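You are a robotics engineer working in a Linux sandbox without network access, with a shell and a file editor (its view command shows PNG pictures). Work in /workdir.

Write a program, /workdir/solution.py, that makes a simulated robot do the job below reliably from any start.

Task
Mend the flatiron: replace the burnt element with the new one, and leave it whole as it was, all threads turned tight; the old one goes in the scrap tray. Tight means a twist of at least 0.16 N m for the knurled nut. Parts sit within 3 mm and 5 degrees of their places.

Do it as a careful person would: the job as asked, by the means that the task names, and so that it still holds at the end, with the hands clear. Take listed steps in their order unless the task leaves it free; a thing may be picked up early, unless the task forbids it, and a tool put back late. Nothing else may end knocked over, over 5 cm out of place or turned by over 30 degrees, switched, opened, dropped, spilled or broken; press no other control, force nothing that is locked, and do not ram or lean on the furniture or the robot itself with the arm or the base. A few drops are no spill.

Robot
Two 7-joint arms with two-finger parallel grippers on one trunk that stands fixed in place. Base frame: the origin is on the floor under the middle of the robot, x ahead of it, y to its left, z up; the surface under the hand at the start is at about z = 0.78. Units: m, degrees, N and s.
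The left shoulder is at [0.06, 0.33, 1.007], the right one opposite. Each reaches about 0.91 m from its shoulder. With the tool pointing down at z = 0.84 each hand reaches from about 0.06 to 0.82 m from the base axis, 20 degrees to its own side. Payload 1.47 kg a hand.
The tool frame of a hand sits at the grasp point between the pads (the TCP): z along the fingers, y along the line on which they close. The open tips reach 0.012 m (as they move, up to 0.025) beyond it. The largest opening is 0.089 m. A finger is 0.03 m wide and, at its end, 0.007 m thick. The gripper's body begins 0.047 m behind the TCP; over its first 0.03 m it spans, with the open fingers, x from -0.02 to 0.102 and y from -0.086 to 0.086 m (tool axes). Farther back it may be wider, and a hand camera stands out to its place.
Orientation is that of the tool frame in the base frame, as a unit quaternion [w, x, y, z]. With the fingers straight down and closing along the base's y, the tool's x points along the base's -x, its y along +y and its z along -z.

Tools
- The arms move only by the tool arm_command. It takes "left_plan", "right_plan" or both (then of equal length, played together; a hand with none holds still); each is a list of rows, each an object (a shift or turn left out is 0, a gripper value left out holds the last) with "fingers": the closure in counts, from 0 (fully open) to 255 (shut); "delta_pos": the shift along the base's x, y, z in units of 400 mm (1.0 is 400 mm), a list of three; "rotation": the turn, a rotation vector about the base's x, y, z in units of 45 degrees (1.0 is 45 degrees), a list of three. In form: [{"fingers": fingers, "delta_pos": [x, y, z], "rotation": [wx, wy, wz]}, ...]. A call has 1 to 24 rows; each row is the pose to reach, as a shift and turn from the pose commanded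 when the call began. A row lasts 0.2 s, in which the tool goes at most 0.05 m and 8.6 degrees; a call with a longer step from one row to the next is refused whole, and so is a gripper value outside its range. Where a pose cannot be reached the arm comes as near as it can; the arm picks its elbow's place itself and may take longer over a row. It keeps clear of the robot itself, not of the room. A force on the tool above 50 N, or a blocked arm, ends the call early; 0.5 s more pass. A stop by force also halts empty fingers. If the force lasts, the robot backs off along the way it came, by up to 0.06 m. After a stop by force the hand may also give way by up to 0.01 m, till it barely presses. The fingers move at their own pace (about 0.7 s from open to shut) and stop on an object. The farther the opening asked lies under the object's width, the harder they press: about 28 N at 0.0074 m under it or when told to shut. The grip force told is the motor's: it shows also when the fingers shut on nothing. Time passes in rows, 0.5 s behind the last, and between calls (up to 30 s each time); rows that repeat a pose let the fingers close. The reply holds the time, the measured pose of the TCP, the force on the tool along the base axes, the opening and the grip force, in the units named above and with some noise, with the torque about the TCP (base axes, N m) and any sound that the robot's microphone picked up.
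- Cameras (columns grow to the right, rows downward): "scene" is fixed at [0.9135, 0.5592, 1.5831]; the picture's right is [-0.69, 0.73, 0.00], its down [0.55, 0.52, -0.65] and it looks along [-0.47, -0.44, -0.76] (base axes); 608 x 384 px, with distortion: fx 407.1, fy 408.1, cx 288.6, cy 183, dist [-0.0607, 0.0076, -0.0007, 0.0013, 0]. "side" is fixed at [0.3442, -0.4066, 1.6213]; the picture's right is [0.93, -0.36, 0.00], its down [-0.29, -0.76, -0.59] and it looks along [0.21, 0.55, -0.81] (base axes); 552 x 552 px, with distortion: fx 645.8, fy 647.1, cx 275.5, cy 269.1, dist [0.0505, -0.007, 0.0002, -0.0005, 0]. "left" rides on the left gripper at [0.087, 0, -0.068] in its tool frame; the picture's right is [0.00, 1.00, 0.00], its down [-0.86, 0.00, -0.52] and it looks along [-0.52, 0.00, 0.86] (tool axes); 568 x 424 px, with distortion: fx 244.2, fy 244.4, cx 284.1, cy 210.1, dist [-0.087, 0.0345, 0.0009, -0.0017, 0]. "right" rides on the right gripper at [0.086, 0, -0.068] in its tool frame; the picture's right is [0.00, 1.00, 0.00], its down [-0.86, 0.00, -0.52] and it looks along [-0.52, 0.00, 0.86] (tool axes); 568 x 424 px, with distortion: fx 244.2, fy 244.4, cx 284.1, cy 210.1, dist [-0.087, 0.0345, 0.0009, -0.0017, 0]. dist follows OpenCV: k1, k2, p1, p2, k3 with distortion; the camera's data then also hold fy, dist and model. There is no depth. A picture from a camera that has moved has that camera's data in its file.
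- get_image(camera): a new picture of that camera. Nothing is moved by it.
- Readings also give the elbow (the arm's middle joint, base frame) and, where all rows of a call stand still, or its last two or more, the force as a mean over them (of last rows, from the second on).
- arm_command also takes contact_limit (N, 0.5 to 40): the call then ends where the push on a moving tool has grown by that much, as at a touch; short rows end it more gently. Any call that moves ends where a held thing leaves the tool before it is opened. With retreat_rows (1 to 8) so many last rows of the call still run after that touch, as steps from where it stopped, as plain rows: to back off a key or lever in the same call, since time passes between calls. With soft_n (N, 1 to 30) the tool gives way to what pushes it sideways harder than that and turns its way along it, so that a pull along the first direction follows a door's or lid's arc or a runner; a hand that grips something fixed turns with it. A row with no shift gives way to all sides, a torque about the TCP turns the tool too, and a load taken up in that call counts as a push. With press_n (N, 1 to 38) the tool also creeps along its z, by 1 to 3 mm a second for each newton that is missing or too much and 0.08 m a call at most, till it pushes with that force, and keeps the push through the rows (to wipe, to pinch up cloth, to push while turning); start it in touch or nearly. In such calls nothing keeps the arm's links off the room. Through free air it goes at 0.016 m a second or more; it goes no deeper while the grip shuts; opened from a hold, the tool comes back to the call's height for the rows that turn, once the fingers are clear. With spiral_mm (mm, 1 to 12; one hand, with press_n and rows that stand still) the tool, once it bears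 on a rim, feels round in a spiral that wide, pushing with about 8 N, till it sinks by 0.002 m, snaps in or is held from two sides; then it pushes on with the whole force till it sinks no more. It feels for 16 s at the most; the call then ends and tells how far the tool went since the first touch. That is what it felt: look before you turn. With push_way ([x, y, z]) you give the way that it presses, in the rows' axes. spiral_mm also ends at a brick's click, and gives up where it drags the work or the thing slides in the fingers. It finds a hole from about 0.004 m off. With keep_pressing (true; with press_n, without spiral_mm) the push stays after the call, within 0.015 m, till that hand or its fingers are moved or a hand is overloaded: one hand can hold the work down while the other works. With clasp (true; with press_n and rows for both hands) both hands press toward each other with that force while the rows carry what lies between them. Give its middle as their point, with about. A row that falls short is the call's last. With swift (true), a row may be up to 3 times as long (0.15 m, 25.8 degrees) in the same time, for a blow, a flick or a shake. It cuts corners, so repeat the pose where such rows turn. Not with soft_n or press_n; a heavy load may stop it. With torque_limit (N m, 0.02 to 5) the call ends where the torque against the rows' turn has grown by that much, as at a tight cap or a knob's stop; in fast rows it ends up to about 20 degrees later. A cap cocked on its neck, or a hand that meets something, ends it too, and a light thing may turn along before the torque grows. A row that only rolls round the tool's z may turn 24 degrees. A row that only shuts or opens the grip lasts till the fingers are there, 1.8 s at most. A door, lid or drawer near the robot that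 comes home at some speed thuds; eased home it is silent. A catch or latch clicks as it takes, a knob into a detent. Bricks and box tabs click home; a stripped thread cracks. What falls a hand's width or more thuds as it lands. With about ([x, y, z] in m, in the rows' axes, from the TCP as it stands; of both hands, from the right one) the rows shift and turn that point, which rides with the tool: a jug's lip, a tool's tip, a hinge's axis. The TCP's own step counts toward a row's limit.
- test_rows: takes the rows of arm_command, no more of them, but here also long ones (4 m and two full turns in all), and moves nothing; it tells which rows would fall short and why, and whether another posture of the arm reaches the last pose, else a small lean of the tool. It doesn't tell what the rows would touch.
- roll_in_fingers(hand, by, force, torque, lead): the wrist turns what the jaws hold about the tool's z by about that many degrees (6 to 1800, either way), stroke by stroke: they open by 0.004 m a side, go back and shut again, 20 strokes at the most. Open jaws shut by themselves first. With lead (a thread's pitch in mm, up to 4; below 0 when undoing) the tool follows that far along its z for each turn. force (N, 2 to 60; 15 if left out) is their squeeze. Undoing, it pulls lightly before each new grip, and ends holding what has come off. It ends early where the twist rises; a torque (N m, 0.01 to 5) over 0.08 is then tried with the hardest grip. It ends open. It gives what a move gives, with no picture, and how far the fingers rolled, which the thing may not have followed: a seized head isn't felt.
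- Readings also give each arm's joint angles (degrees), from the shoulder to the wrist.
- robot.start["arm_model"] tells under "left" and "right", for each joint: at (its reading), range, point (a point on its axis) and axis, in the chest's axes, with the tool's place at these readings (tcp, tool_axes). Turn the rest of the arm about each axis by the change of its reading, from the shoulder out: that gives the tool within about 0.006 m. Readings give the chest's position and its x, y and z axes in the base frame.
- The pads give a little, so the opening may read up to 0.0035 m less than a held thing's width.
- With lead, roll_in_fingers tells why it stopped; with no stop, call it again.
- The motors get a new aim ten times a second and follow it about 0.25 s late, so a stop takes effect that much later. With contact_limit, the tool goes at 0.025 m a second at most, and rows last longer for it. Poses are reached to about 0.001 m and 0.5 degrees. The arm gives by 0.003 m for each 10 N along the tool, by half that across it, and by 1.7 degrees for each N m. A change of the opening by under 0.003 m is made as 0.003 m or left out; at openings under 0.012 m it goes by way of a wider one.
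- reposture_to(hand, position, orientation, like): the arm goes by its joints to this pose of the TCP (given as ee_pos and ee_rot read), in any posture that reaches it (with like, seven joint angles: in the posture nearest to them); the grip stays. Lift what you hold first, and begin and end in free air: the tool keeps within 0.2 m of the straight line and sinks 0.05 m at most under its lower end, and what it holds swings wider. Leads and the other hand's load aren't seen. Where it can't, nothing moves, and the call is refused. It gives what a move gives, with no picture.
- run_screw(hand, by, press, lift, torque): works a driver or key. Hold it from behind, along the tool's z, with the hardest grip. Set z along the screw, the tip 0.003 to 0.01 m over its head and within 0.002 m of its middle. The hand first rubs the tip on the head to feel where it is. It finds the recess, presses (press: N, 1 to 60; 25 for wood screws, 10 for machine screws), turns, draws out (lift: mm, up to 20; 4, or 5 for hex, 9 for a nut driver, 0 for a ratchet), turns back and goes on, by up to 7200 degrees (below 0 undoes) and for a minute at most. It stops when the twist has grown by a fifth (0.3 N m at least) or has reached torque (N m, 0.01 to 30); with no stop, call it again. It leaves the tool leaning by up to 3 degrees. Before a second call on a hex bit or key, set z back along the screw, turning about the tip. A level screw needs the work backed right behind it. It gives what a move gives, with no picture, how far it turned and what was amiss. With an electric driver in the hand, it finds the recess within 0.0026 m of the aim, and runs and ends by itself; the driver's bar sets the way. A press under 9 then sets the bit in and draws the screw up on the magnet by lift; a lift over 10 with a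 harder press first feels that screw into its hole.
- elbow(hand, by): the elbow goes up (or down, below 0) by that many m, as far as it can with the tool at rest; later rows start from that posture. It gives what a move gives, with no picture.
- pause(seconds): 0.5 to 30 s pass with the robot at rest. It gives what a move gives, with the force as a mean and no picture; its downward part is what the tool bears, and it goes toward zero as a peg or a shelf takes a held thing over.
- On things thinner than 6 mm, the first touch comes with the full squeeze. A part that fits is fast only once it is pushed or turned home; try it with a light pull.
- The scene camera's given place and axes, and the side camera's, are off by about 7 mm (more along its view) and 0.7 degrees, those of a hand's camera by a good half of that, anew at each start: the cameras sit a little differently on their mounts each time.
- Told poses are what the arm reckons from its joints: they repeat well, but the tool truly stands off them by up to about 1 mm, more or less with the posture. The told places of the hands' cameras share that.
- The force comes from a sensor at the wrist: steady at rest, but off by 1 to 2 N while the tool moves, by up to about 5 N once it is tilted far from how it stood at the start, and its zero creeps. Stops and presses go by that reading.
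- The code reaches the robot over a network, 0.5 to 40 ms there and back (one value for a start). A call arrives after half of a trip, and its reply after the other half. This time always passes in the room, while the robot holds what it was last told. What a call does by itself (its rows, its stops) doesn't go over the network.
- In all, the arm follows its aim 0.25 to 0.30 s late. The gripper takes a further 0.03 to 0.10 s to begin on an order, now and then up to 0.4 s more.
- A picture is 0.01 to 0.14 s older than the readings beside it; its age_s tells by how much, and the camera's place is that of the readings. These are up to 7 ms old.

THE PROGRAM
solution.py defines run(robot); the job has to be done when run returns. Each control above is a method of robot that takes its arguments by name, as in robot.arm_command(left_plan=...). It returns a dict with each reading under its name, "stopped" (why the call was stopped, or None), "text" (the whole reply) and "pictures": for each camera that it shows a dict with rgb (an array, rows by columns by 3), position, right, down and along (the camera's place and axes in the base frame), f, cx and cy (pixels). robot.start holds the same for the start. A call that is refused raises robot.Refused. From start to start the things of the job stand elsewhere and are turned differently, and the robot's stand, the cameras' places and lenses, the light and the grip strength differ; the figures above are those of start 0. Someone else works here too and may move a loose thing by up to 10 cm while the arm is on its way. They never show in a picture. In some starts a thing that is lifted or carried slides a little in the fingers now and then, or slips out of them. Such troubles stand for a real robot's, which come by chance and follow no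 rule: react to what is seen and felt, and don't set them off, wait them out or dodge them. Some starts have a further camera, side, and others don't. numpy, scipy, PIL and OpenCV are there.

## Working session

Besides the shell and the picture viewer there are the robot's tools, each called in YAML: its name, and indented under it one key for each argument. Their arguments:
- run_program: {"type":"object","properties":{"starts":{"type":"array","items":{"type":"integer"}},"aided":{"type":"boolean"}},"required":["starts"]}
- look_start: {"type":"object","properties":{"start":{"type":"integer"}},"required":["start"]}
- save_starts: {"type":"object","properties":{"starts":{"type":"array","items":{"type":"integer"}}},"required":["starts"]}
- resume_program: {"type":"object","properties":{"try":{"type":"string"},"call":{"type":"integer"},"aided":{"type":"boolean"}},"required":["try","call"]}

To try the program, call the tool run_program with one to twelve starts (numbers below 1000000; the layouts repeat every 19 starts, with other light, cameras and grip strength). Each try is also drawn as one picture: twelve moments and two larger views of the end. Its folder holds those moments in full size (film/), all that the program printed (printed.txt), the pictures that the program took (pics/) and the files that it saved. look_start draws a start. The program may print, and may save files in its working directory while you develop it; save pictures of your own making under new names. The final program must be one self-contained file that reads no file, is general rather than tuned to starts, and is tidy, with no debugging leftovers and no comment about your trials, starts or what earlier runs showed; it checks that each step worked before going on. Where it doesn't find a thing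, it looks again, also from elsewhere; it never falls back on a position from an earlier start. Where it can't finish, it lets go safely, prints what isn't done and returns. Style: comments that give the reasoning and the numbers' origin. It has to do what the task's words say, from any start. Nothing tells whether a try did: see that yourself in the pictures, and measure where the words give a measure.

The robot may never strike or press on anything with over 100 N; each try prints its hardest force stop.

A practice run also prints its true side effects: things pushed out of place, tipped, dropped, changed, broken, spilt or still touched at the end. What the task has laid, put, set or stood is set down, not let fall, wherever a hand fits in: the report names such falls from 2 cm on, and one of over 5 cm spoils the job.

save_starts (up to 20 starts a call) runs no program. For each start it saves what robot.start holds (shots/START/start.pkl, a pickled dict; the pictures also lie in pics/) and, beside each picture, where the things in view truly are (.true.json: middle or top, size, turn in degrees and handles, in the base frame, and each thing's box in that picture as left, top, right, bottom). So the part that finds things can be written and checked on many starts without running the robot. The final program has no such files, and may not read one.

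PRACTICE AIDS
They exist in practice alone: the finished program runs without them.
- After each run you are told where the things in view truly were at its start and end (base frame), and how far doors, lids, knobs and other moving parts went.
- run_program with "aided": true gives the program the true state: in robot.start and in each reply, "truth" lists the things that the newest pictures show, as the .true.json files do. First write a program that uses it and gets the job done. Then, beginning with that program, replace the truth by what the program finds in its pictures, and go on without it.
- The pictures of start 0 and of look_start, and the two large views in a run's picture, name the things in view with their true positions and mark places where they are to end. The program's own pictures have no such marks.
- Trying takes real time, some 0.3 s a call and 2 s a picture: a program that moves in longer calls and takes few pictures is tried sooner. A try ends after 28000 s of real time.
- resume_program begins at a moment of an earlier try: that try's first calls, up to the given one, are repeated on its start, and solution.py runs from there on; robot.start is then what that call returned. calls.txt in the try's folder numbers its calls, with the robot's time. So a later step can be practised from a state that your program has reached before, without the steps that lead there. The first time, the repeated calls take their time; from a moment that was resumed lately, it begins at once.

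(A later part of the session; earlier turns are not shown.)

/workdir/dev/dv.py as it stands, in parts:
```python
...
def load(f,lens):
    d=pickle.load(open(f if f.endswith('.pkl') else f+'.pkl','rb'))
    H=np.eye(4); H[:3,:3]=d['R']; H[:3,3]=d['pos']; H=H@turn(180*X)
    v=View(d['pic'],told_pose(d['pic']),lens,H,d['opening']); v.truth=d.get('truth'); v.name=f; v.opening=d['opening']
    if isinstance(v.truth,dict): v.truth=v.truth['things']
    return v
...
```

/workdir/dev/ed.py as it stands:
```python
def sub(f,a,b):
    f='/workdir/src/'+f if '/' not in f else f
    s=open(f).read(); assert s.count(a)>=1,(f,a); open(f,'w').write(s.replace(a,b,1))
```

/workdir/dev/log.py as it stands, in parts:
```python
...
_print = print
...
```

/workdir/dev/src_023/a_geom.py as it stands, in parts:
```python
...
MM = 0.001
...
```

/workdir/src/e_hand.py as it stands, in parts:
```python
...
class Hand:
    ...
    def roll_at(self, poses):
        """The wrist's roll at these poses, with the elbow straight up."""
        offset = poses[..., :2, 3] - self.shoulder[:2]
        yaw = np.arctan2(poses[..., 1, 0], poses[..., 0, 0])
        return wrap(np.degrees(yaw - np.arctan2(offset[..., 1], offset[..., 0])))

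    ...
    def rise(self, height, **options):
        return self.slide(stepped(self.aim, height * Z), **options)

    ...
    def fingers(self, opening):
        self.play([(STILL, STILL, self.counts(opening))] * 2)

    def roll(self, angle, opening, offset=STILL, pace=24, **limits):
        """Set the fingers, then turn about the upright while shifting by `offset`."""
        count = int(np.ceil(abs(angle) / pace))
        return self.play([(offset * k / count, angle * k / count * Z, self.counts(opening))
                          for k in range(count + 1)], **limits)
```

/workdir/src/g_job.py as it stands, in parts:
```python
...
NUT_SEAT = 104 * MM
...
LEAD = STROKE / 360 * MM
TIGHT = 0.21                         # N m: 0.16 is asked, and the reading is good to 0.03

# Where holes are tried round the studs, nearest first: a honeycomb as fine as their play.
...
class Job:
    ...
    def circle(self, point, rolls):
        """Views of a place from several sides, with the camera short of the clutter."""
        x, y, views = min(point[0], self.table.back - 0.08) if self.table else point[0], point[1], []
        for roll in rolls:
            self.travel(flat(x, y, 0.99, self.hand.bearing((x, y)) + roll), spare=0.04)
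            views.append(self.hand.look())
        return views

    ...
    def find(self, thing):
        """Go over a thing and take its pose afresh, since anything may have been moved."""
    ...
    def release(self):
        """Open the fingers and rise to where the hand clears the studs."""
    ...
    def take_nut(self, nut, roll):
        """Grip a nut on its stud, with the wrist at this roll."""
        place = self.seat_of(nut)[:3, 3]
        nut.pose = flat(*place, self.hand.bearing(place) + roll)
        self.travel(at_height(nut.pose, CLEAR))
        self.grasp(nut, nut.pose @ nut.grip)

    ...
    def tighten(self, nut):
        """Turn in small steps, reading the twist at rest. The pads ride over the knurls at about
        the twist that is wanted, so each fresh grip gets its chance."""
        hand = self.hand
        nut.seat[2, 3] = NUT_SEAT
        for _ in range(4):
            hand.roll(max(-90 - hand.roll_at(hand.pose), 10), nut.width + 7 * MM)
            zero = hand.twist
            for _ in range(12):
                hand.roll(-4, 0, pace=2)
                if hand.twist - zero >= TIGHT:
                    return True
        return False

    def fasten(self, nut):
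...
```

```bash
cd /workdir && cat > dev/tw.py <<'E'
import sys,glob,numpy as np,cv2
R=sorted(glob.glob('runs/%s_*/tw.txt'%sys.argv[1])); W,H=450,260
im=np.full((H*len(R),W*4,3),255,np.uint8)
def panel(i,j,xr,yr,title):
    f=lambda x,y:(int(j*W+20+(x-xr[0])/(xr[1]-xr[0])*(W-30)),int(i*H+H-15-(y-yr[0])/(yr[1]-yr[0])*(H-30)))
    for y in np.arange(np.ceil(yr[0]*10)/10,yr[1],0.1): cv2.line(im,f(xr[0],y),f(xr[1],y),(220,220,220)); cv2.putText(im,'%.1f'%y,(j*W,f(0,y)[1]),0,0.3,(0,0,0))
    for x in np.arange(xr[0],xr[1]+1,20): cv2.line(im,f(x,yr[0]),f(x,yr[1]),(220,220,220)); cv2.putText(im,'%d'%x,(f(x,0)[0]-8,i*H+H-3),0,0.3,(0,0,0))
    cv2.putText(im,title,(j*W+30,i*H+12),0,0.4,(0,0,0))
    def plot(x,y,c):
        p=[f(a,b) for a,b in zip(x,y) if np.isfinite(a+b)]
        for a,b in zip(p,p[1:]): cv2.line(im,a,b,c)
        for a in p: cv2.circle(im,a,2,c,-1)
    return plot
for i,f in enumerate(R):
    D=[l.split() for l in open(f)]
    for k in (0,1):
        d=[x for x in D if int(x[0])==k]
        if not d: continue
        n0=float(d[0][6])-float(d[0][7]); A=panel(i,2*k,(-60,60),(0,0.5),f[5:18]+' twist vs nut angle'); B=panel(i,2*k+1,(0,160),(-0.55,0.55),'T: twist(r) nut/100(k) iron/100(m) opening(c) vs hand')
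        for ph,c in (('L0',(255,0,0)),('T',(0,0,255)),('L1',(0,160,0))):
            a=np.array([[float(y) for y in x[2:]] for x in d if x[1]==ph])
            if not len(a): continue
            ang=(a[:,4]-a[:,5]-n0+180)%360-180
            A(ang[1:],abs(a[1:,2]-a[0,2]),c)
            if ph=='T':
                B(a[:,0]*4,a[:,2]-a[0,2],c); B(a[:,0]*4,ang/100,(0,0,0)); B(a[:,0]*4,(a[:,5]-a[0,5])/100,(255,0,255)); B(a[:,0]*4,(a[:,3]-25)/10,(200,200,0))
cv2.imwrite('v/tw.png',im)
E
python3 dev/tw.py 026
```

```text
(no output)
```

View /workdir/v/tw.png

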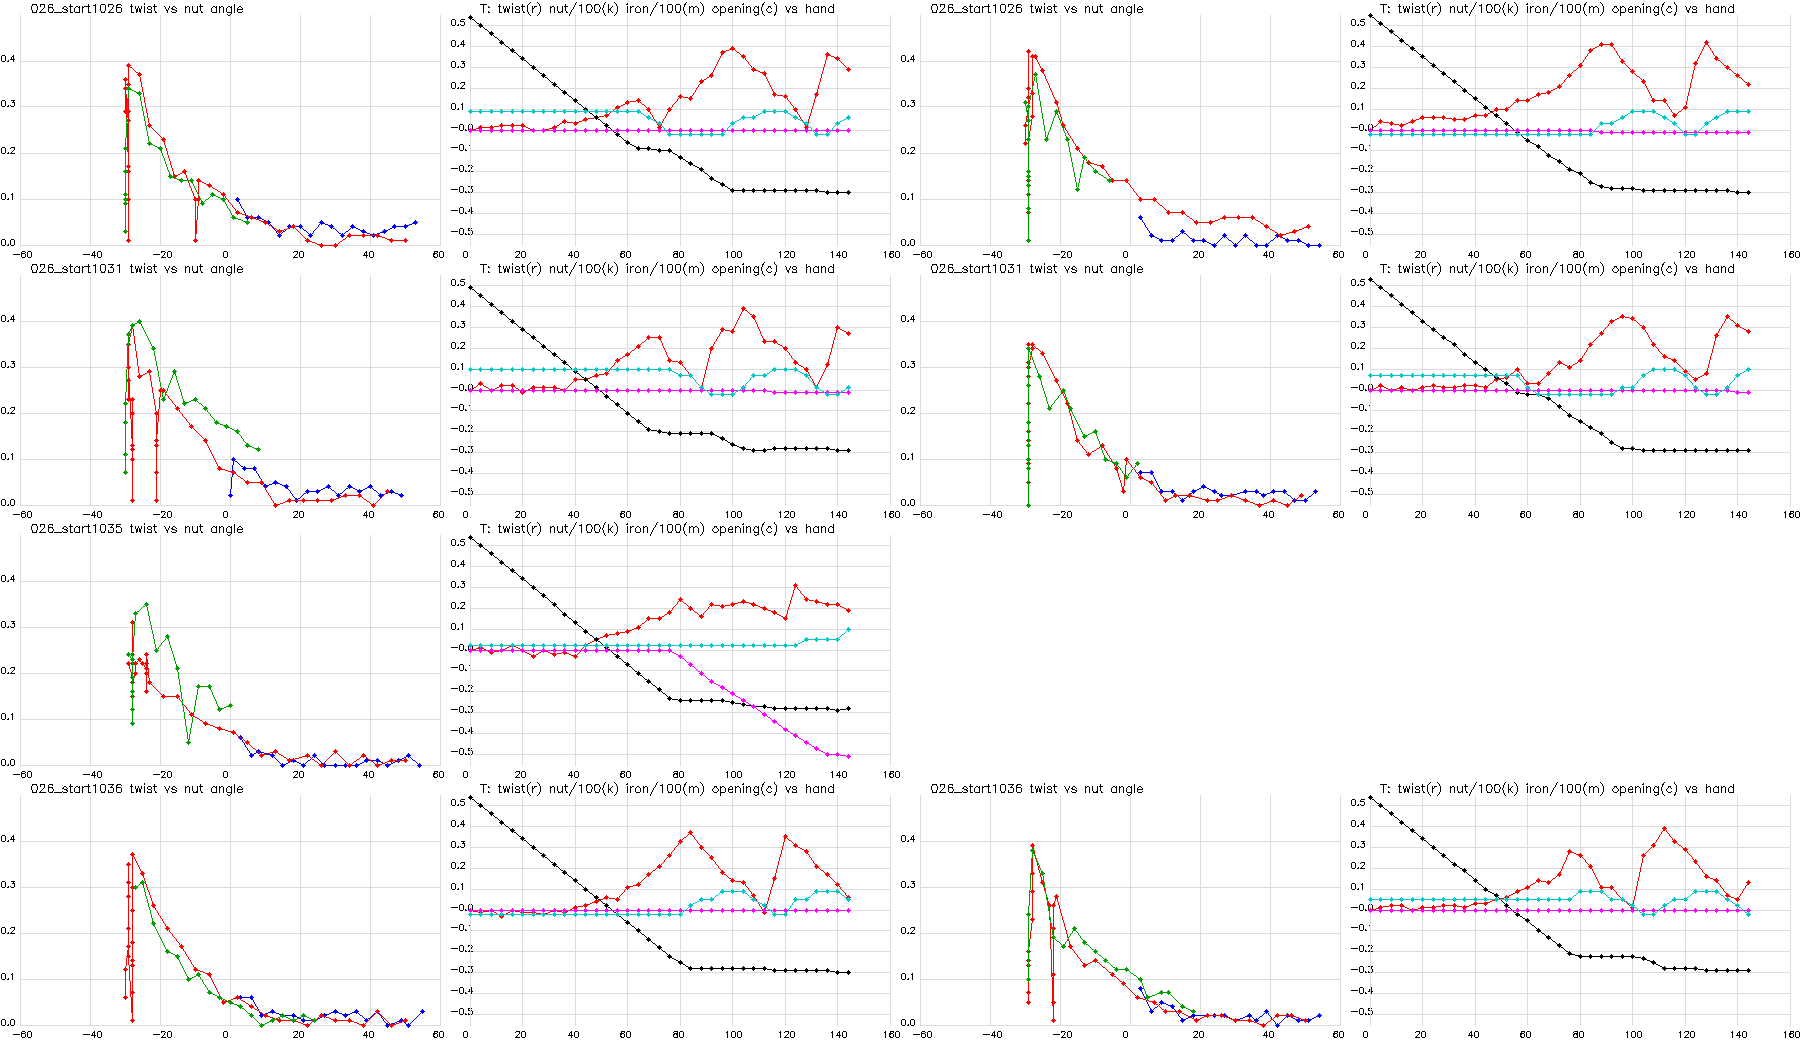

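```bash
cd /workdir && for s in 1035 1026; do echo == $s; awk '/GRASP nut/{n++} n==2' runs/026_start$s/log.txt | grep " \. " | cut -c1-150 | sed -n '1,40p' | awk 'NR<4||NR%2==0'; done; ls runs/023_start1000/ runs/023_start1000/film | head -40
```

```text
== 1035
 140.8      . (565.6 247.7 914.9 | 50.7 0.2 -0.1) lag [-0.3 -0.2 -0.4] F [ 0.1 -0.2 -0.1] tz 0.0 op 54.3 0.1 q [10  0 60] 
 143.2      . (565.8 247.7 915.0 | 50.7 0.2 -0.1) lag [-0.1 -0.2 -0.3] F [ 1.  -0.8 -0.3] tz 0.01 op 25.2 28.3 q [10  0 60] 
 144.3    . (565.8 247.7 915.0 | 50.7 0.2 -0.1) lag [-0.1 -0.2 -0.3] F [ 0.8 -0.7 -0.1] tz 0.02 op 25.2 27.6 q [10  0 60] 
 145.5    . (565.8 247.7 914.9 | 46.8 0.1 0.0) lag [-0.1 -0.2 -0.4] F [ 0.1 -0.4 -0.2] tz 0.03 op 25.2 28.5 q [ 9  0 56] 
 147.9    . (565.8 247.7 914.9 | 38.7 0.1 0.0) lag [-0.1 -0.2 -0.4] F [-0.2 -0.7 -0.1] tz 0.02 op 25.2 27.6 q [ 9  0 48] 
 150.4    . (565.8 247.6 914.9 | 30.7 0.1 0.1) lag [-0.1 -0.3 -0.4] F [-0.4  0.  -0.1] tz 0.02 op 25.2 27.8 q [ 8  1 40] 
 152.8    . (565.8 247.7 914.8 | 23.0 0.1 0.2) lag [-0.1 -0.2 -0.5] F [-0.3  0.   0.1] tz 0.02 op 25.2 27.7 q [ 8  2 32] 
 155.3    . (565.7 247.7 914.8 | 14.8 -0.4 0.1) lag [-0.2 -0.2 -0.5] F [ 0.6 -0.8  0.1] tz 0.01 op 25.2 27.8 q [ 7  2 25] 
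 157.8    . (565.8 247.8 914.9 | 7.0 -0.1 -0.0) lag [-0.1 -0.1 -0.4] F [ 0.  -0.2  0.1] tz 0.04 op 25.2 27.8 q [ 6  3 17] 
 160.3    . (565.8 247.8 914.9 | -1.0 -0.1 0.0) lag [-0.1 -0.1 -0.4] F [-0.2 -0.4  0. ] tz 0.09 op 25.2 27.7 q [6 4 9] 
 162.7    . (565.8 247.8 914.8 | -8.9 -0.1 0.0) lag [-0.1 -0.1 -0.5] F [-0.1 -0.7 -0.1] tz 0.11 op 25.2 27.9 q [5 4 1] 
 165.2    . (565.8 247.8 914.8 | -16.8 -0.1 0.0) lag [-0.1 -0.1 -0.5] F [-0.2 -0.3  0.1] tz 0.17 op 25.2 28.6 q [ 4  5 -7] 
 168.4    . (565.9 247.8 914.8 | -25.0 -0.1 0.0) lag [ 0.  -0.1 -0.5] F [ 0.2 -0.4 -0.4] tz 0.2 op 25.2 28.2 q [  4   6 -15] 
 170.9    . (566.1 247.8 915.3 | -32.8 -0.4 -0.0) lag [ 0.2 -0.1 -0. ] F [ 2.4 -1.5 -1.6] tz 0.22 op 25.2 27.3 q [  3   6 -23] 
 173.3    . (566.4 246.7 915.3 | -41.1 -0.3 -0.0) lag [ 0.5 -1.2 -0. ] F [ 3.  -2.7 -1.5] tz 0.24 op 25.2 27.5 q [  2   7 -31] 
 175.9    . (566.5 247.1 915.0 | -48.8 -0.2 -0.1) lag [ 0.6 -0.8 -0.3] F [ 2.4 -2.3 -1.3] tz 0.24 op 25.2 27.9 q [  2   8 -38] 
 178.4    . (566.4 246.9 915.0 | -56.9 -0.1 0.1) lag [ 0.5 -1.  -0.3] F [ 2.7 -2.2 -1.1] tz 0.24 op 25.2 28.3 q [  1   8 -46] 
 180.8    . (566.6 246.9 915.0 | -64.9 -0.1 -0.2) lag [ 0.7 -1.  -0.3] F [ 1.4 -2.8 -1. ] tz 0.2 op 25.2 28.1 q [  1   9 -54] 
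 183.3    . (566.1 247.0 915.2 | -72.8 -0.1 -0.2) lag [ 0.2 -0.9 -0.1] F [ 0.5 -3.2 -0.2] tz 0.33 op 25.2 28.4 q [  0  10 -62] 
 185.7    . (565.9 246.1 915.7 | -80.9 -0.2 0.1) lag [ 0.  -1.8  0.4] F [ 1.4 -4.  -0.7] tz 0.25 op 25.5 28.1 q [ -1  11 -70] 
 188.2    . (565.6 246.4 915.7 | -89.1 -0.2 -0.0) lag [-0.3 -1.5  0.4] F [ 1.4 -3.4 -0.7] tz 0.24 op 25.5 28.3 q [ -1  11 -78] 
 191.4      . (565.7 247.6 915.1 | -93.4 0.2 -0.0) lag [-0.2 -0.3 -0.2] F [0.1 0.  0.1] tz 0.0 op 54.9 0.0 q [ -2  12 -82] 
== 1026
 133.9      . (540.1 230.7 915.5 | 48.2 -0.0 0.1) lag [-0.1 -0.1 -0. ] F [ 0.4  0.  -0.1] tz 0.02 op 54.7 0.1 q [14 -3 60] 
 135.3      . (540.4 230.6 915.8 | 48.2 -0.1 -0.0) lag [ 0.2 -0.2  0.3] F [ 1.8 -0.4  0. ] tz 0.0 op 25.9 27.8 q [14 -3 60] 
 136.3    . (540.4 230.6 915.8 | 48.2 -0.1 -0.0) lag [ 0.2 -0.2  0.3] F [ 1.7 -0.6  0.3] tz 0.01 op 25.9 27.5 q [14 -3 60] 
 137.5    . (540.4 230.5 915.8 | 44.3 -0.1 0.1) lag [ 0.2 -0.3  0.3] F [ 0.8 -0.4  0.2] tz 0.02 op 25.9 28.1 q [14 -2 56] 
 139.8    . (540.5 230.5 915.8 | 36.3 -0.1 -0.0) lag [ 0.3 -0.3  0.3] F [ 0.1 -0.1  0.1] tz 0.03 op 25.9 28.1 q [14 -2 48] 
 142.2    . (540.5 230.4 915.7 | 28.1 -0.2 -0.1) lag [ 0.3 -0.4  0.2] F [ 0.   0.1 -0.1] tz 0.03 op 25.9 27.7 q [13 -2 40] 
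 144.6    . (540.6 230.3 915.7 | 20.5 -0.2 -0.0) lag [ 0.4 -0.5  0.2] F [ 0.3 -0.1 -0.1] tz 0.01 op 25.9 28.1 q [13 -1 32] 
 147.0    . (540.5 230.3 915.7 | 12.3 -0.2 -0.0) lag [ 0.3 -0.5  0.2] F [ 3.1 -2.6  0.1] tz 0.05 op 25.9 27.7 q [12 -1 24] 
 149.4    . (540.6 230.2 915.7 | 4.2 -0.1 -0.0) lag [ 0.4 -0.6  0.2] F [ 0.5 -2.5  0.2] tz 0.06 op 25.9 27.9 q [12  0 16] 
 151.8    . (540.7 230.2 915.6 | -3.4 -0.1 0.0) lag [ 0.5 -0.6  0.1] F [ 0.7 -2.6 -0.2] tz 0.08 op 25.9 27.5 q [11  0  8] 
 154.2    . (540.6 230.1 915.6 | -11.6 -0.1 0.0) lag [ 0.4 -0.7  0.1] F [ 0.7 -2.9 -0.1] tz 0.14 op 25.9 27.7 q [11  1  0] 
 156.5    . (540.4 230.2 915.6 | -19.5 -0.2 -0.2) lag [ 0.2 -0.6  0.1] F [ 0.6 -2.7 -0.2] tz 0.11 op 25.6 27.8 q [10  1 -8] 
 158.9    . (539.8 230.6 915.8 | -27.2 -0.2 -0.1) lag [-0.4 -0.2  0.3] F [ 0.3 -2.5  0.1] tz 0.11 op 24.8 27.8 q [ 10   2 -16] 
 161.3    . (540.0 230.7 915.8 | -35.2 -0.1 -0.2) lag [-0.2 -0.1  0.3] F [-0.2 -0.9 -0.1] tz 0.16 op 24.8 27.8 q [ 10   2 -24] 
 163.7    . (539.9 230.8 915.7 | -43.2 -0.1 -0.2) lag [-0.3  0.   0.2] F [ 0.  -0.3  0. ] tz 0.27 op 24.8 27.4 q [  9   3 -32] 
 166.1    . (539.9 230.9 915.7 | -50.9 -0.1 -0.2) lag [-0.3  0.1  0.2] F [-0.1 -0.2 -0.3] tz 0.4 op 25.3 27.8 q [  9   3 -39] 
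 168.5    . (540.0 230.8 915.5 | -59.1 -0.1 -0.2) lag [-0.2  0.  -0. ] F [ 0.2  0.1 -0.1] tz 0.3 op 25.6 28.0 q [  8   4 -47] 
 170.8    . (540.0 230.9 915.5 | -67.2 -0.1 -0.1) lag [-0.2  0.1 -0. ] F [ 0.3  0.  -0.3] tz 0.18 op 25.9 28.0 q [  8   4 -55] 
 173.2    . (540.1 231.0 915.4 | -75.3 -0.1 -0.1) lag [-0.1  0.2 -0.1] F [0.4 0.1 0.1] tz 0.11 op 25.6 27.5 q [  7   5 -63] 
 175.6    . (540.2 231.2 915.4 | -83.4 -0.1 -0.1) lag [-0.   0.4 -0.1] F [ 0.   0.  -0.1] tz 0.18 op 24.8 27.7 q [  7   5 -71] 
 178.0    . (540.3 230.8 915.5 | -91.1 -0.2 0.0) lag [ 0.1  0.  -0. ] F [0.1 0.  0.1] tz 0.35 op 25.3 27.9 q [  6   6 -79] 
 180.4      . (540.4 231.1 915.5 | -95.5 -0.2 0.0) lag [ 0.2  0.3 -0. ] F [0.3 0.1 0. ] tz 0.01 op 54.7 0.1 q [  6   6 -83] 
runs/023_start1000/:
calls.txt
film
film.png
pics
printed.txt
solution.py

runs/023_start1000/film:
00_0s.png
01_36s.png
02_86s.png
03_117s.png
04_177s.png
05_221s.png
06_314s.png
07_390s.png
08_541s.png
09_667s.png
10_871s.png
11_931s.png
```

```bash
cd /workdir
python3 - <<'P'
import sys; sys.path.insert(0,'dev')
from ed import sub
sub('src/g_job.py','''TIGHT = 0.21                         # N m: 0.16 is asked, and the reading is good to 0.03
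''','''TIGHT = 0.2                          # N m: 0.16 is asked, and a reading is good to 0.04
AMPLY_TIGHT = 0.29                   # short of the 0.35 N m at which the pads slip
''')
sub('src/g_job.py','''        """Turn in small steps, reading the twist at rest. The pads ride over the knurls at about
        the twist that is wanted, so each fresh grip gets its chance."""
        hand = self.hand
        nut.seat[2, 3] = NUT_SEAT
        for _ in range(4):
            hand.roll(max(-90 - hand.roll_at(hand.pose), 10), nut.width + 7 * MM)
            zero = hand.twist
            for _ in range(12):
                hand.roll(-4, 0, pace=2)
                if hand.twist - zero >= TIGHT:
                    return True
        return False
''','''        """Turn in small steps, reading the twist at rest, till one reading is ample or several are
        enough. The twist dips where the pads ride over a knurl, and then rises again."""
        hand, twists = self.hand, []
        nut.seat[2, 3] = NUT_SEAT
        hand.roll(-60 - hand.roll_at(hand.pose), nut.width + 7 * MM)
        zero = hand.twist
        hand.fingers(0)
        hand.rise(-2 * MM)  # bears down with some 6 N, so that the iron does not turn on its mat
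        for _ in range(25):
            hand.roll(-4, 0, pace=2)
            twists.append(hand.twist - zero)
            if twists[-1] >= AMPLY_TIGHT or sum(twist >= TIGHT for twist in twists) == 4:
                return True
        return False
''')
P
cat > dev/x_m.py <<'E'
# after the job: measure the twist that it takes to loosen each nut again (zero taken with open fingers)
_stepsm = Job.steps
def _measure(job):
    job.find(job.iron)
    for nut in job.nuts:
        h = job.hand; f = h.fingers; z = []
        h.fingers = lambda o: (z.append(h.twist), f(o))
        job.take_nut(nut, -90); h.fingers = f; zero = z[-1]; tw = []
        h.rise(-2 * MM)
        for _ in range(16): h.roll(2, 0, pace=1); tw.append(zero - h.twist)
        _print('loosening twist max %.2f' % max(tw), ' '.join('%d' % round(100 * t) for t in tw)); job.release()
Job.steps = lambda self: _stepsm(self) + [('measuring', partial(_measure, self))]
E
cat > dev/x_n.py <<'E'
# nuts only
_steps0 = Job.steps
Job.steps = lambda self: [s for s in _steps0(self) if 'nut' in s[0] or 'finding' in s[0]]
E
cat dev/t14.py; grep -v " \. " runs/025_start1028/log.txt | cut -c1-220
```

```text
# replay the hunts of logged runs offline with the present sources
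exec(open('/workdir/dev/dv.py').read())
import re
NM={'nut':('knurled nut',0,6),'handle':('red flatiron handle',-9.5,35),'hood':('chrome hood',9.5,20),'pressure plate':('plate',17.5,10),'new element':('new element',8.5,8),'burnt element':('burnt',8.5,8)}
def mkjob(run):
    class R: start=pickle.load(open('/workdir/runs/010_start1/start.pkl','rb'))
    j=Job(R); V=[lv(run,n) for n in range(1,8)]; last=lv(run,8)
    for v in V: v.lens.error=last.lens.error
    T=[u for v in V for u in v.truth]
    for t,n in((j.mat,'mat'),(j.tray,'scrap tray')):
        u=[u for u in T if n in u['name'] and 'centre' in u][0]; t.pose=flat(*u['centre'][:2],TABLE,u['yaw'])
    j.new.pose=[t.pose for t in last.aside if t.shape is NEW][0]; j.table=Table(V,j.mat,j.tray,j.new); return j
def setstate(j,v):
    d=v.d; j.iron.pose=d['iron']; pool=[j.new,j.burnt,*j.covers,*j.nuts]; st=[]
    for n,seat in d['stack']:
        p=[p for p in pool if p.shape.name==n and (n!='nut' or abs(p.seat[0,3]-seat[0,3])<.01)][0]; pool.remove(p); st.append(p)
    j.aside=[]; j.stack=[]; j.restack(st)
    for n,T in d['aside']:
        p=[p for p in pool if p.shape.name==n][0]; pool.remove(p); p.pose=T; j.aside.append(p)
def err(t,views):
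    n,x,z=NM[t.shape.name]; c=carry(t.pose,[x*MM,0,z*MM]); T=sorted([u for v in views for u in v.truth if n in u['name'] and 'centre' in u],key=lambda u:norm(c-u['centre']))
    return ('%s tilt %s'%(((c-T[0]['centre'])*1000).round(1),T[0].get('tilt')),norm(c-T[0]['centre'])) if T else ('',1)
if __name__=='__main__':
  _b=best_fit; G=[]
  def best_fit(*a,**k): G.append(_b(*a,**k)); return G[-1]
  for run in sys.argv[2:]:
    L=open('/workdir/runs/%s/log.txt'%run).read(); H=re.findall(r'HUNT (\w+(?: \w+)?)\n(?:.*\n)*?.*?FIT .*?\[(\d+), (\d+), (\d+)\]',L)
    if not H: continue
    j=mkjob(run); seen=[]
    for name,*ns in H:
        if sys.argv[1]!='all' and name!=sys.argv[1]: continue
        if len(seen)>=int(os.environ.get("N",5)): break
        views=[lv(run,int(n)) for n in ns]
        for v in views: v.lens=views[0].lens
        setstate(j,views[0]); c=[p for p in j.aside if p.shape.name==name]
        if not c: continue
        t=min(c,key=lambda p:norm((p.pose-views[0].hand)[:2,3])); seen.append(1); c0=time.process_time()
        ok=j.scan(t,views,square(t.pose,.14),0.0,True); f=G[-1]
        print(run[4:],name,ns[0],'s %.2f t %.2f n %d'%(f.score,f.tone(views,j.around(t)),f.seen),'tilt %.0f'%tilt_of(f.pose),err(f,views)[0],'cpu %.0f'%(time.process_time()-c0),flush=True)
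   4.2  CALIBRATE
  11.9    look 1
  19.6    look 2
  19.6    FIT iron [1, 2] g3 score 0.71 tone 0.50 seen 886 (730.7 212.7 778.4 | -92.7 0.0 0.0) ERR [-0.7  1.2 -5.6] yaw 0.3 tilt 0
  19.6    FIT mat [1, 2] g3 score 0.29 tone 0.61 seen 197 (589.9 214.2 780.8 | -90.2 0.0 0.0) ERR [-141.1   12.2    0.8] yaw 2.8 tilt 0
  31.0    look 3
  35.0    look 4
  39.0    look 5
  39.0    FIT iron [3, 4, 5] g2 score 0.46 tone 0.71 seen 1466 (730.1 211.2 783.7 | -92.5 0.0 0.0) ERR [-1.3 -0.3 -0.3] yaw 0.5 tilt 0
  39.0    FIT iron [3, 4, 5] g2 score 0.38 tone 0.71 seen 1429 (730.1 211.1 783.9 | 87.5 0.0 0.0) ERR [-0.5 18.6 -0.1] yaw -179.5 tilt 0
  54.5    look 6
  57.0    look 7
  57.0    FIT iron [6, 7] g3 score 0.69 tone 0.70 seen 749 (731.5 212.4 777.1 | -92.4 0.0 0.0) ERR [ 0.1  0.9 -6.9] yaw 0.6 tilt 0
  57.0    FIT mat [6, 7] g3 score 0.78 tone 0.84 seen 159 (732.1 203.6 773.0 | 87.2 0.0 0.0) ERR [ 1.1  1.6 -7. ] yaw -179.8 tilt 0
  71.0    look 8
  75.7    look 9
  79.7    look 10
  79.7    FIT iron [8, 9, 10] g2 score 0.57 tone 0.70 seen 1457 (731.1 212.2 784.2 | -92.7 0.0 0.0) ERR [-0.4  0.7  0.2] yaw 0.3 tilt 0
  79.7    FIT iron [8, 9, 10] g2 score 0.46 tone 0.71 seen 1428 (731.1 212.0 784.1 | 87.3 0.0 0.0) ERR [ 0.6 19.5  0.1] yaw -179.7 tilt 0
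  79.7    => lens (1.8 2.3 -5.0 | -0.1 -0.3 -0.0) iron (731.1 212.0 784.2 | -92.6 0.0 0.0) 0.61 0.91 ERR [-0.4  0.5  0.2] yaw 0.4 tilt 0 cpu 34.2
  79.7  FIT scrap tray [6, 7] g4 score 0.56 tone 0.50 seen 103 (694.1 -132.8 780.0 | 103.7 0.0 0.0) ERR [ 2.1  3.2 -0. ] yaw 179.7 tilt 0
  79.7  FIT new element [6, 7] g23 score 0.44 tone 0.77 seen 255 (872.3 304.2 812.8 | 169.4 -21.8 -5.6) ERR [ 165.3 -253.7   19.4] yaw 4.4 tilt 0
 111.6  look 11
 117.4  look 12
 117.4  FIT new element [11, 12] g1 score 0.26 tone 0.80 seen 545 (872.3 302.0 813.3 | 167.2 -35.4 -1.1) ERR [ 168.  -255.6   20.7] yaw 2.8 tilt 0
 126.4  look 13
 129.7  look 14
 129.7  FIT new element [13, 14] g23 score 0.53 tone 0.78 seen 250 (910.4 198.2 826.7 | 158.3 -30.6 4.8) ERR [ 205.6 -358.    33.9] yaw -4.4 tilt 0
 160.7  look 15
 166.5  look 16
 166.5  FIT new element [15, 16] g1 score 0.57 tone 0.68 seen 33 (914.3 198.8 833.7 | 164.7 -44.3 -0.4) ERR [ 211.8 -359.2   41.4] yaw 0.5 tilt 0
 166.5  RELEASE
 170.2  FIND iron
 173.8    look 17
 173.8    FIT iron [17] g1 score 0.67 tone 0.67 seen 468 (731.3 212.5 784.0 | -92.8 0.0 0.0) ERR [-0.2  1.   0. ] yaw 0.2 tilt 0
 173.8  DRAW_IN iron
 175.3    GRASP iron
 185.8    RELEASE
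 189.0    => True cpu 0.0
 189.0  FIND iron
 190.0    look 18
 190.0    FIT iron [18] g1 score 0.68 tone 0.70 seen 468 (714.1 215.3 784.0 | -92.8 0.0 0.0) ERR [-0.4  1.8  0. ] yaw 0.2 tilt 0
 190.0  DRAW_IN iron
 190.0    => False cpu 0.0
 190.0  PLAN
 190.0 PRINT Stopped: there is no room on the table for the parts. Not done: finding the things, taking off the nut, taking off the nut, taking off the handle, taking off the hood, taking off the pressure plate, scrappin
 190.0  WITHDRAW
 190.0    RELEASE
```

```bash
cd /workdir && cat dev/dv.py; cat src/d_vision.py
```

```text
import pickle,glob,json,time,sys,os
sys.path.insert(0,'/workdir/dev')
for _f in sorted(glob.glob('/workdir/src/[a-g]_*.py')): exec(compile(open(_f).read(),_f,'exec'))
from mont import mont
np.set_printoptions(suppress=True,precision=3,linewidth=200)
def load(f,lens):
    d=pickle.load(open(f if f.endswith('.pkl') else f+'.pkl','rb'))
    H=np.eye(4); H[:3,:3]=d['R']; H[:3,3]=d['pos']; H=H@turn(180*X)
    v=View(d['pic'],told_pose(d['pic']),lens,H,d['opening']); v.truth=d.get('truth'); v.name=f; v.opening=d['opening']
    if isinstance(v.truth,dict): v.truth=v.truth['things']
    return v
def tr(v,name):
    T=v.truth if hasattr(v,'truth') else v
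    return [t for t in T if t['name']==name]
def ps(T):
    e=Rotation.from_matrix(T[:3,:3]).as_euler('ZYX',degrees=True)
    return '(%.2f %.2f %.2f | %.2f %.2f %.2f)'%(*(T[:3,3]*1000),*e)
def draw(v,things,sc=3,others=(),crop=True,pad=20):
    im=cv2.resize(v.image.astype(np.uint8)[...,::-1].copy(),None,fx=sc,fy=sc,interpolation=cv2.INTER_CUBIC); allp=[]
    for t in things:
        p,a,o,k,w=t.edges(v,[*things,*others])
        if not len(p): continue
        off,wd,cl,g=match_edges(v,p,a,o,k,0.4*MM); uv=v.project(p); allp.append(uv)
        for u,d,c in zip(uv,off,cl):
            col=(0,255,0) if abs(d)<0.5 and c>0.3 else (0,255,255) if abs(d)<1.2 and c>0.3 else (0,0,255)
            cv2.circle(im,tuple(np.round(((u+0.5)*sc-0.5)*16).astype(int)),18,col,-1,cv2.LINE_AA,4)
    if crop and allp:
        a=np.concatenate(allp); lo=np.maximum(a.min(0)-pad,0).astype(int)*sc; hi=(a.max(0)+pad).astype(int)*sc
        im=im[lo[1]:hi[1],lo[0]:hi[0]]
    return im
def ortho(v,T,x0,x1,y0,y1,z,res,grid=10):
    # part frame, mm. cols: x, rows: -y
    xs=np.arange(x0,x1,res); ys=np.arange(y1,y0,-res); Xg,Yg=np.meshgrid(xs,ys)
    P=carry(T,np.stack([Xg,Yg,np.full_like(Xg,z)],-1)*MM)
    im=cv2.remap(v.image,v.project(P).astype(np.float32),None,cv2.INTER_CUBIC).clip(0,255).astype(np.uint8)[...,::-1].copy()
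    if grid:
        for x in np.arange(np.ceil(x0/grid)*grid,x1,grid):
            for y in np.arange(np.ceil(y0/grid)*grid,y1,grid):
                cv2.circle(im,(int(round((x-x0)/res)),int(round((y1-y)/res))),3 if x%50==0 and y%50==0 else 1,(255,128,0),-1)
    return im
SH={s.name:s for s in (BASE,PLATE,HOOD,HANDLE,NUT,NEW,BURNT,TRAY,MAT)}
def lv(run,n):
    d=pickle.load(open('/workdir/runs/%s/v%03d.pkl'%(run,n),'rb')); p=dict(d['pic']); p['rgb']=cv2.imdecode(p['rgb'],1)
    lens=Lens(); lens.error=d['lens']; v=View(p,told_pose(p),lens,d['hand'],d['opening']); v.d=d; v.truth=d['truth']; v.n=n
    if 'told' in d: v.told=d['told']
    sh=Shape('iron').add(BASE,np.eye(4)); names=[n for n,_ in d['stack']]
    for n_,seat in d['stack'][names.index('hood') if 'hood' in names else 0:]: sh.add(SH[n_],seat)
    v.iron=Thing(sh,d['iron'],(3,3,.2,0,0,2)); v.aside=[Thing(SH[n_],T,(3,3,.5,.5,.5,3)) for n_,T in d['aside'] if not(d['held'] and n_==d['held'][0] and n_!='nut')]
    v.held=d['held'] and Thing(SH[d['held'][0]],d['hand']@d['held'][1],(3,.5,3,.7,4,1))
    return v

# ---------------------------------------------------------------- pictures

def finger_solids(opening):
    """The fingers and the gripper's body in the hand's frame, a little oversize."""
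    half = opening / 2 / MM
    tip = 13 * np.clip((half - 20) / 24, 0, 1) ** 2 - 26  # the tips draw back as they open
    solids = [prism(box(-22, 22, -75, 75), 46, 90)]
    for side in (np.array([1, 1, 1]), np.array([1, -1, 1])):
        pad = prism(box(-13, 13, half - 0.5, half + 9), tip, tip + 40, box(-15, 15, half - 0.5, half + 17))
        link = prism(box(-19, 19, half - 1, half + 25), tip + 35, 70, box(-22, 22, 0, 75))
        solids += [pad * side, link * side]
    return [points * MM for points in solids]


def told_pose(picture):
    pose = shift(picture["position"])
    pose[:3, :3] = Rotation.from_matrix(np.array([picture[k] for k in ("right", "down", "along")]).T).as_matrix()
    return pose


class Lens:
    """How a camera truly sits on its mount: a pose in the told camera's frame."""

    def __init__(self):
        self.error = np.eye(4)


class View:
    """One picture, with the pose and opening of the hand that took it."""

    def __init__(self, picture, told, lens, hand, opening):
        self.image = picture["rgb"].astype(np.float32)
        pixels = self.image[::4, ::4].reshape(-1, 3)
        order = np.argsort(pixels.min(axis=1))
        # The table is the largest bright, colourless thing in view; glints lie above it.
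        self.white = np.median(pixels[order[len(order) * 75 // 100:len(order) * 92 // 100]], axis=0) + 1
        self.focal = np.array([picture["f"], picture["fy"]])
        self.centre = np.array([picture["cx"], picture["cy"]])
        self.dist = picture["dist"]
        self.told, self.lens, self.hand = told, lens, hand
        self.fingers = [planes_of(points) for points in finger_solids(opening)]
        self.slack = np.eye(4)  # this posture's own error, found along with a fit

    @property
    def pose(self):
        return self.told @ self.lens.error @ self.slack

    def project(self, points):
        p = carry(inv(self.pose), points)
        x, y = (p[..., k] / np.maximum(p[..., 2], 1e-3) for k in (0, 1))
        k1, k2, p1, p2, k3 = self.dist
        r2 = np.minimum(x * x + y * y, 3)  # the lens model folds back beyond the picture
        radial = 1 + r2 * (k1 + r2 * (k2 + r2 * k3))
        u = x * radial + 2 * p1 * x * y + p2 * (r2 + 2 * x * x)
        v = y * radial + 2 * p2 * x * y + p1 * (r2 + 2 * y * y)
        return np.stack([u, v], -1) * self.focal + self.centre

    def shows(self, points, things=()):
        """Which points lie inside the picture, and neither behind the fingers nor these things."""
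        pixels = self.project(points)
        seen = ((pixels > 3) & (pixels < np.array(self.image.shape[1::-1]) - 4)).all(axis=-1)
        for solids, pose in [(self.fingers, self.hand)] + [(t.shape.solids, t.pose) for t in things]:
            back = inv(pose)
            seen[seen] = ~hidden_by(solids, carry(back, points[seen]), carry(back, self.pose[:3, 3]))
        return seen

    def read(self, pixels):
        return cv2.remap(self.image, pixels.astype(np.float32), None, cv2.INTER_LINEAR,
                         borderMode=cv2.BORDER_REPLICATE)

    def from_above(self, xs, ys, z):
        """The picture redrawn on the level z (rows along x), and a weight that says how well
        each cell is seen: 0 behind the fingers, else the pixels that fall on it."""
        coarse = np.meshgrid(*[v.reshape(-1, 2).mean(1) for v in (xs, ys)], [z], indexing="ij")
        cells = np.stack(coarse, -1)[:, :, 0]
        rays = cells - self.pose[:3, 3]
        seen = self.shows(cells.reshape(-1, 3)).reshape(cells.shape[:2])
        weight = cv2.erode(seen * (-rays[..., 2] / norm(rays) ** 3), np.ones((3, 3)))
        pixels, weight = (cv2.resize(a.astype(np.float32), None, fx=2, fy=2)
                          for a in (self.project(cells), weight))
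        return self.read(pixels), weight


class Thing:
    """A shape at a pose. `doubt` is how far a fit may move it: mm along, then degrees about
    its own axes (one standard deviation)."""

    def __init__(self, shape, pose, doubt=(0, 0, 0, 0, 0, 0)):
        self.shape, self.pose, self.doubt = shape, pose, doubt
        self.score = self.seen = 0.0

    def off(self, pose):
        """How far the most displaced corner stands from where it would at this pose."""
        return norm(carry(self.pose - pose, self.shape.corners)).max()

    def extent(self, pose):
        """Its middle as seen from above, and its lowest and highest point, at this pose."""
        corners = carry(pose, self.shape.corners)
        low, high = corners.min(axis=0), corners.max(axis=0)
        return (low + high)[:2] / 2, low[2], high[2]

    def hides(self, points, eye):
        back = inv(self.pose)
        return hidden_by(self.shape.solids, carry(back, points), carry(back, eye))

    def edges(self, view, others=()):
        points, along, outward, kind, weight = self.shape.facing(carry(inv(self.pose), view.pose[:3, 3]))
        points, R = carry(self.pose, points), self.pose[:3, :3]
        keep = view.shows(points, [other for other in others if other is not self])
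        return points[keep], along[keep] @ R.T, outward[keep] @ R.T, kind[keep], weight[keep]

    def tone(self, views, others=()):
        """How well its colours agree with the pictures, from 0 to 1, where light falls on it from above."""
        colours, points = zip(*self.shape.patches)
        points, agreed = carry(self.pose, points), []
        lit = ~self.hides(points, self.pose[:3, 3] + 100 * Z)
        for view in views:
            pixels = view.read(view.project(points)[None])[0] / view.white
            shown = np.flatnonzero(lit & view.shows(points, [self, *others]))
            agreed += [likeness(pixels[k], colours[k]) for k in shown]
        return float(np.mean(agreed)) if agreed else 0.5


def half_clear(brightness):
    """The step in grey levels that counts as half an edge: 12 % of the light, plus the grain."""
    return 0.12 * brightness + 5


def match_edges(view, points, along, outward, kind, reach):
    """For each model point, the nearest clear edge across it, within about `reach` (m).

    Returns its offset and the search width in pixels, its clearness (0 to 1), and the
    offset's change per m that the point moves."""
    pixels = view.project(points)
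    slopes = np.stack([view.project(points + 1e-5 * axis) - pixels for axis in (X, Y, Z)], -1) / 1e-5
    tangent = unit(np.einsum("nij,nj->ni", slopes, along))
    normal = tangent[:, ::-1] * [1, -1]
    normal *= np.where(np.einsum("ni,nij,nj->n", normal, slopes, outward) < 0, -1, 1)[:, None]
    gain = np.einsum("ni,nij->nj", normal, slopes)
    width = np.clip(reach * norm(gain), 1.0, 10)
    steps = np.arange(-2 * np.ceil(width.max()) - 2, 2 * np.ceil(width.max()) + 2.1, 0.5)
    across = pixels[:, None] + steps[:, None] * normal[:, None]
    profile = sum(view.read(across + k * tangent[:, None]) for k in (-1, 0, 1)) / 3
    before, here, after = profile[:, :-4], profile[:, 2:-2], profile[:, 4:]
    rise = after - before
    response = np.choose(kind[:, None], [norm(rise) / np.sqrt(3), rise.mean(-1),
                                         (after + before - 2 * here).mean(-1)])
    left, mid, right = response[:, :-2], response[:, 1:-1], response[:, 2:]
    offset = steps[3:-3] + 0.25 * (left - right) / np.minimum(left - 2 * mid + right, -1e-3)
    contrast = np.maximum(mid, 0) / half_clear(here[:, 1:-1].mean(-1))
    clear = np.where((mid >= left) & (mid > right), contrast ** 2 / (1 + contrast ** 2), 0)
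    best = np.arange(len(points)), (clear * np.exp(-0.5 * (offset / width[:, None]) ** 2)).argmax(1)
    return offset[best], width, clear[best], gain


def fit(things, views, reach=4 * MM, others=(), lens_doubt=(0, 0, 0, 0, 0, 0), rounds=8):
    """Move the things (and, given lens_doubt, the camera on its mount) till the edges agree.

    Gauss-Newton on the offsets across the edges. Each thing gets a score from 0 to 1, the
    share of its edges in view that the pictures bear out, and the count of those in view."""
    arm_doubt = (0.4, 0.4, 0.3, 0.05, 0.05, 0.05) if len(views) > 1 else (0,) * 6
    doubt = np.array([t.doubt for t in things] + [arm_doubt] * len(views) + [lens_doubt], float)
    scale = (doubt * [MM, MM, MM, *np.radians([1, 1, 1])]).ravel()
    moved = np.zeros(len(scale))  # in standard deviations
    for width in np.geomspace(reach, 0.4 * MM, rounds - 2).tolist() + [0.4 * MM] * 2:
        normal, pull = np.eye(len(scale)), -moved
        for i, thing in enumerate(things):
            agreed = thing.seen = 0.0
            for j, view in enumerate(views):
                points, along, outward, kind, weight = thing.edges(view, [*things, *others])
                if len(points) == 0:
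                    continue
                offset, window, clear, gain = match_edges(view, points, along, outward, kind, width)
                rows = np.zeros((len(points), len(scale)))
                for k, frame, sign in ((i, thing.pose, 1), (len(things) + j, view.pose, -1),
                                       (len(doubt) - 1, view.pose, -1)):
                    lever = np.cross(points - frame[:3, 3], gain)
                    rows[:, 6 * k:6 * k + 6] = sign * np.c_[gain @ frame[:3, :3], lever @ frame[:3, :3]]
                rows *= scale
                trust = weight * clear / (1 + (offset / (0.7 * window)) ** 2) ** 2 / window ** 2
                normal += rows.T @ (rows * trust[:, None])
                pull = pull + rows.T @ (offset * trust)
                agreed += (weight * clear * np.exp(-0.5 * offset ** 2)).sum()
                thing.seen += weight.sum()
            thing.score = agreed / max(thing.seen, 1e-9)
        step = np.linalg.solve(normal, pull)
        moved += step
        changes = [shift(s[:3]) @ turn(np.degrees(s[3:])) for s in (step * scale).reshape(-1, 6)]
        for thing, change in zip(things, changes):
            thing.pose = thing.pose @ change
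        for view, change in zip(views, changes[len(things):]):
            view.slack = view.slack @ change
        views[0].lens.error = views[0].lens.error @ changes[-1]
    for view in views:
        view.slack = np.eye(4)
    return things[0]


def tint_of(rgb):
    """Log brightness and two log colour ratios."""
    r, g, b = np.moveaxis(np.log(np.asarray(rgb, np.float32) + 0.03), -1, 0)
    return np.stack([(r + g + b) / 3, r - g, g - b], -1)


def likeness(rgb, colour):
    """How like a colour these pixels are, from 0 to 1. Brightness counts for less than hue,
    since shade and sheen change it."""
    aim = tint_of(colour)
    spread = np.r_[0.45, 0.1 + 0.4 * np.abs(aim[1:])].astype(np.float32)
    return np.exp(-0.5 * (((tint_of(rgb) - aim) / spread) ** 2).sum(-1))


def grain_of(image):
    """Edge strength and direction per cell, as a complex number with the angle doubled."""
    scale = half_clear(cv2.blur(image.mean(-1), (3, 3)))[..., None]
    slope = (cv2.Sobel(image, -1, 0, 1) + 1j * cv2.Sobel(image, -1, 1, 0)) / (4 * scale)
    grain = (slope ** 2).mean(-1)
    return grain / (1 + np.abs(grain))


def search(shape, views, area, z, count=3, yaws=range(0, 360, 6)):
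    """The likeliest places for a shape that stands at height z with its origin inside
    area (x0, x1, y0, y1): its edges and colours are slid over the views, seen from above."""
    cell = 3 * MM
    rim = int(norm(shape.corners[:, :2]).max() / cell) + 2
    size = [int((area[k + 1] - area[k]) / cell) + 1 for k in (0, 2)]
    xs, ys = (area[2 * k] + cell * (np.arange(2 * (size[k] + 2 * rim)) / 2 - rim - 0.25) for k in (0, 1))
    layers = {}

    def layer(height, colour=None):
        key = round(height / (8 * MM))
        if key not in layers:
            layers[key] = [view.from_above(xs, ys, z + height) for view in views]
        if (key, colour) not in layers:
            maps = [w * (likeness(cv2.blur(im, (3, 3)) / view.white, colour) if colour else grain_of(im))
                    for view, (im, w) in zip(views, layers[key])]
            mean = sum(maps) / (sum(w for _, w in layers[key]) + 1e-6)
            layers[key, colour] = [cv2.GaussianBlur(np.float32(part), (0, 0), 1.5)[::2, ::2].copy()
                                   for part in (mean.real, mean.imag)]
        return layers[key, colour]

    def under(image, point):
        i, j = np.round(point[:2] / cell).astype(int) + rim
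        return image[i:i + size[0], j:j + size[1]]

    points, along, _, _, weight = shape.facing(100 * Z)
    chosen = np.searchsorted(np.cumsum(weight), (np.arange(70) + 0.5) / 70 * weight.sum())
    scores = []
    for yaw in yaws:
        T = turn(yaw * Z)
        edges, colours = np.zeros((2, *size), np.float32)
        for point, (ax, ay, _) in zip(carry(T, points[chosen]), carry(T, along[chosen])):
            real, imag = layer(point[2])
            edges += under(real, point) * float(ay * ay - ax * ax)
            edges -= under(imag, point) * float(2 * ax * ay)
        for colour, point in shape.patches:
            colours += under(layer(point[2], colour)[0], carry(T, point))
        scores.append(edges / 70 * (0.1 + colours / len(shape.patches)))
    scores, yaws, found = np.array(scores), np.array(yaws), []
    for _ in range(count):
        k, i, j = np.unravel_index(scores.argmax(), scores.shape)
        found.append(flat(area[0] + i * cell, area[2] + j * cell, z, yaws[k]))
        scores[np.abs(wrap(yaws - yaws[k])) < 15, max(i - 4, 0):i + 5, max(j - 4, 0):j + 5] = -1
    return found


def square(pose, half):
    x, y = pose[:2, 3]
    return x - half, x + half, y - half, y + half


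def best_fit(shape, guesses, doubt, views, others=(), reach=4 * MM, credit=lambda pose: 1):
    """The best of the fits from these guesses, and from around it: like edges side by side
    (the element's wires, a rim and its shadow) can catch a single fit."""
    def attempt(pose):
        thing = fit([Thing(shape, pose, doubt)], views, reach, others)
        thing.score *= credit(thing.pose)
        return thing

    def merit(thing):
        return thing.score * (0.5 + thing.tone(views, others)) * thing.seen / (thing.seen + 15)

    def refined(best):
        for _ in range(3):
            rival = max([attempt(best.pose @ nudge) for nudge in nudges], key=merit, default=best)
            if merit(rival) < merit(best) + 0.02:
                break
            best = rival
        return best

    nudges = [shift(s[:3] * MM) @ turn(s[3:]) for s in np.r_[np.diag(doubt), -np.diag(doubt)]
              if np.abs(s).max() >= 3]
    first, *rest = sorted(map(attempt, guesses), key=merit, reverse=True)
    elsewhere = [thing for thing in rest if thing.off(first.pose) > 15 * MM and merit(thing) > 0.6 * merit(first)]
    return max(map(refined, [first, *elsewhere[:1]]), key=merit)
```

```bash
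cd /workdir && python3 - <<'P'
import pickle,cv2,numpy as np
ims=[cv2.imdecode(pickle.load(open('runs/025_start1028/v%03d.pkl'%n,'rb'))['pic']['rgb'],1)[...,::-1] for n in (1,2,6,7,13,15)]
cv2.imwrite('v/a.png',np.vstack([np.hstack(ims[:3]),np.hstack(ims[3:])]))
P
```

```text
(no output)
```

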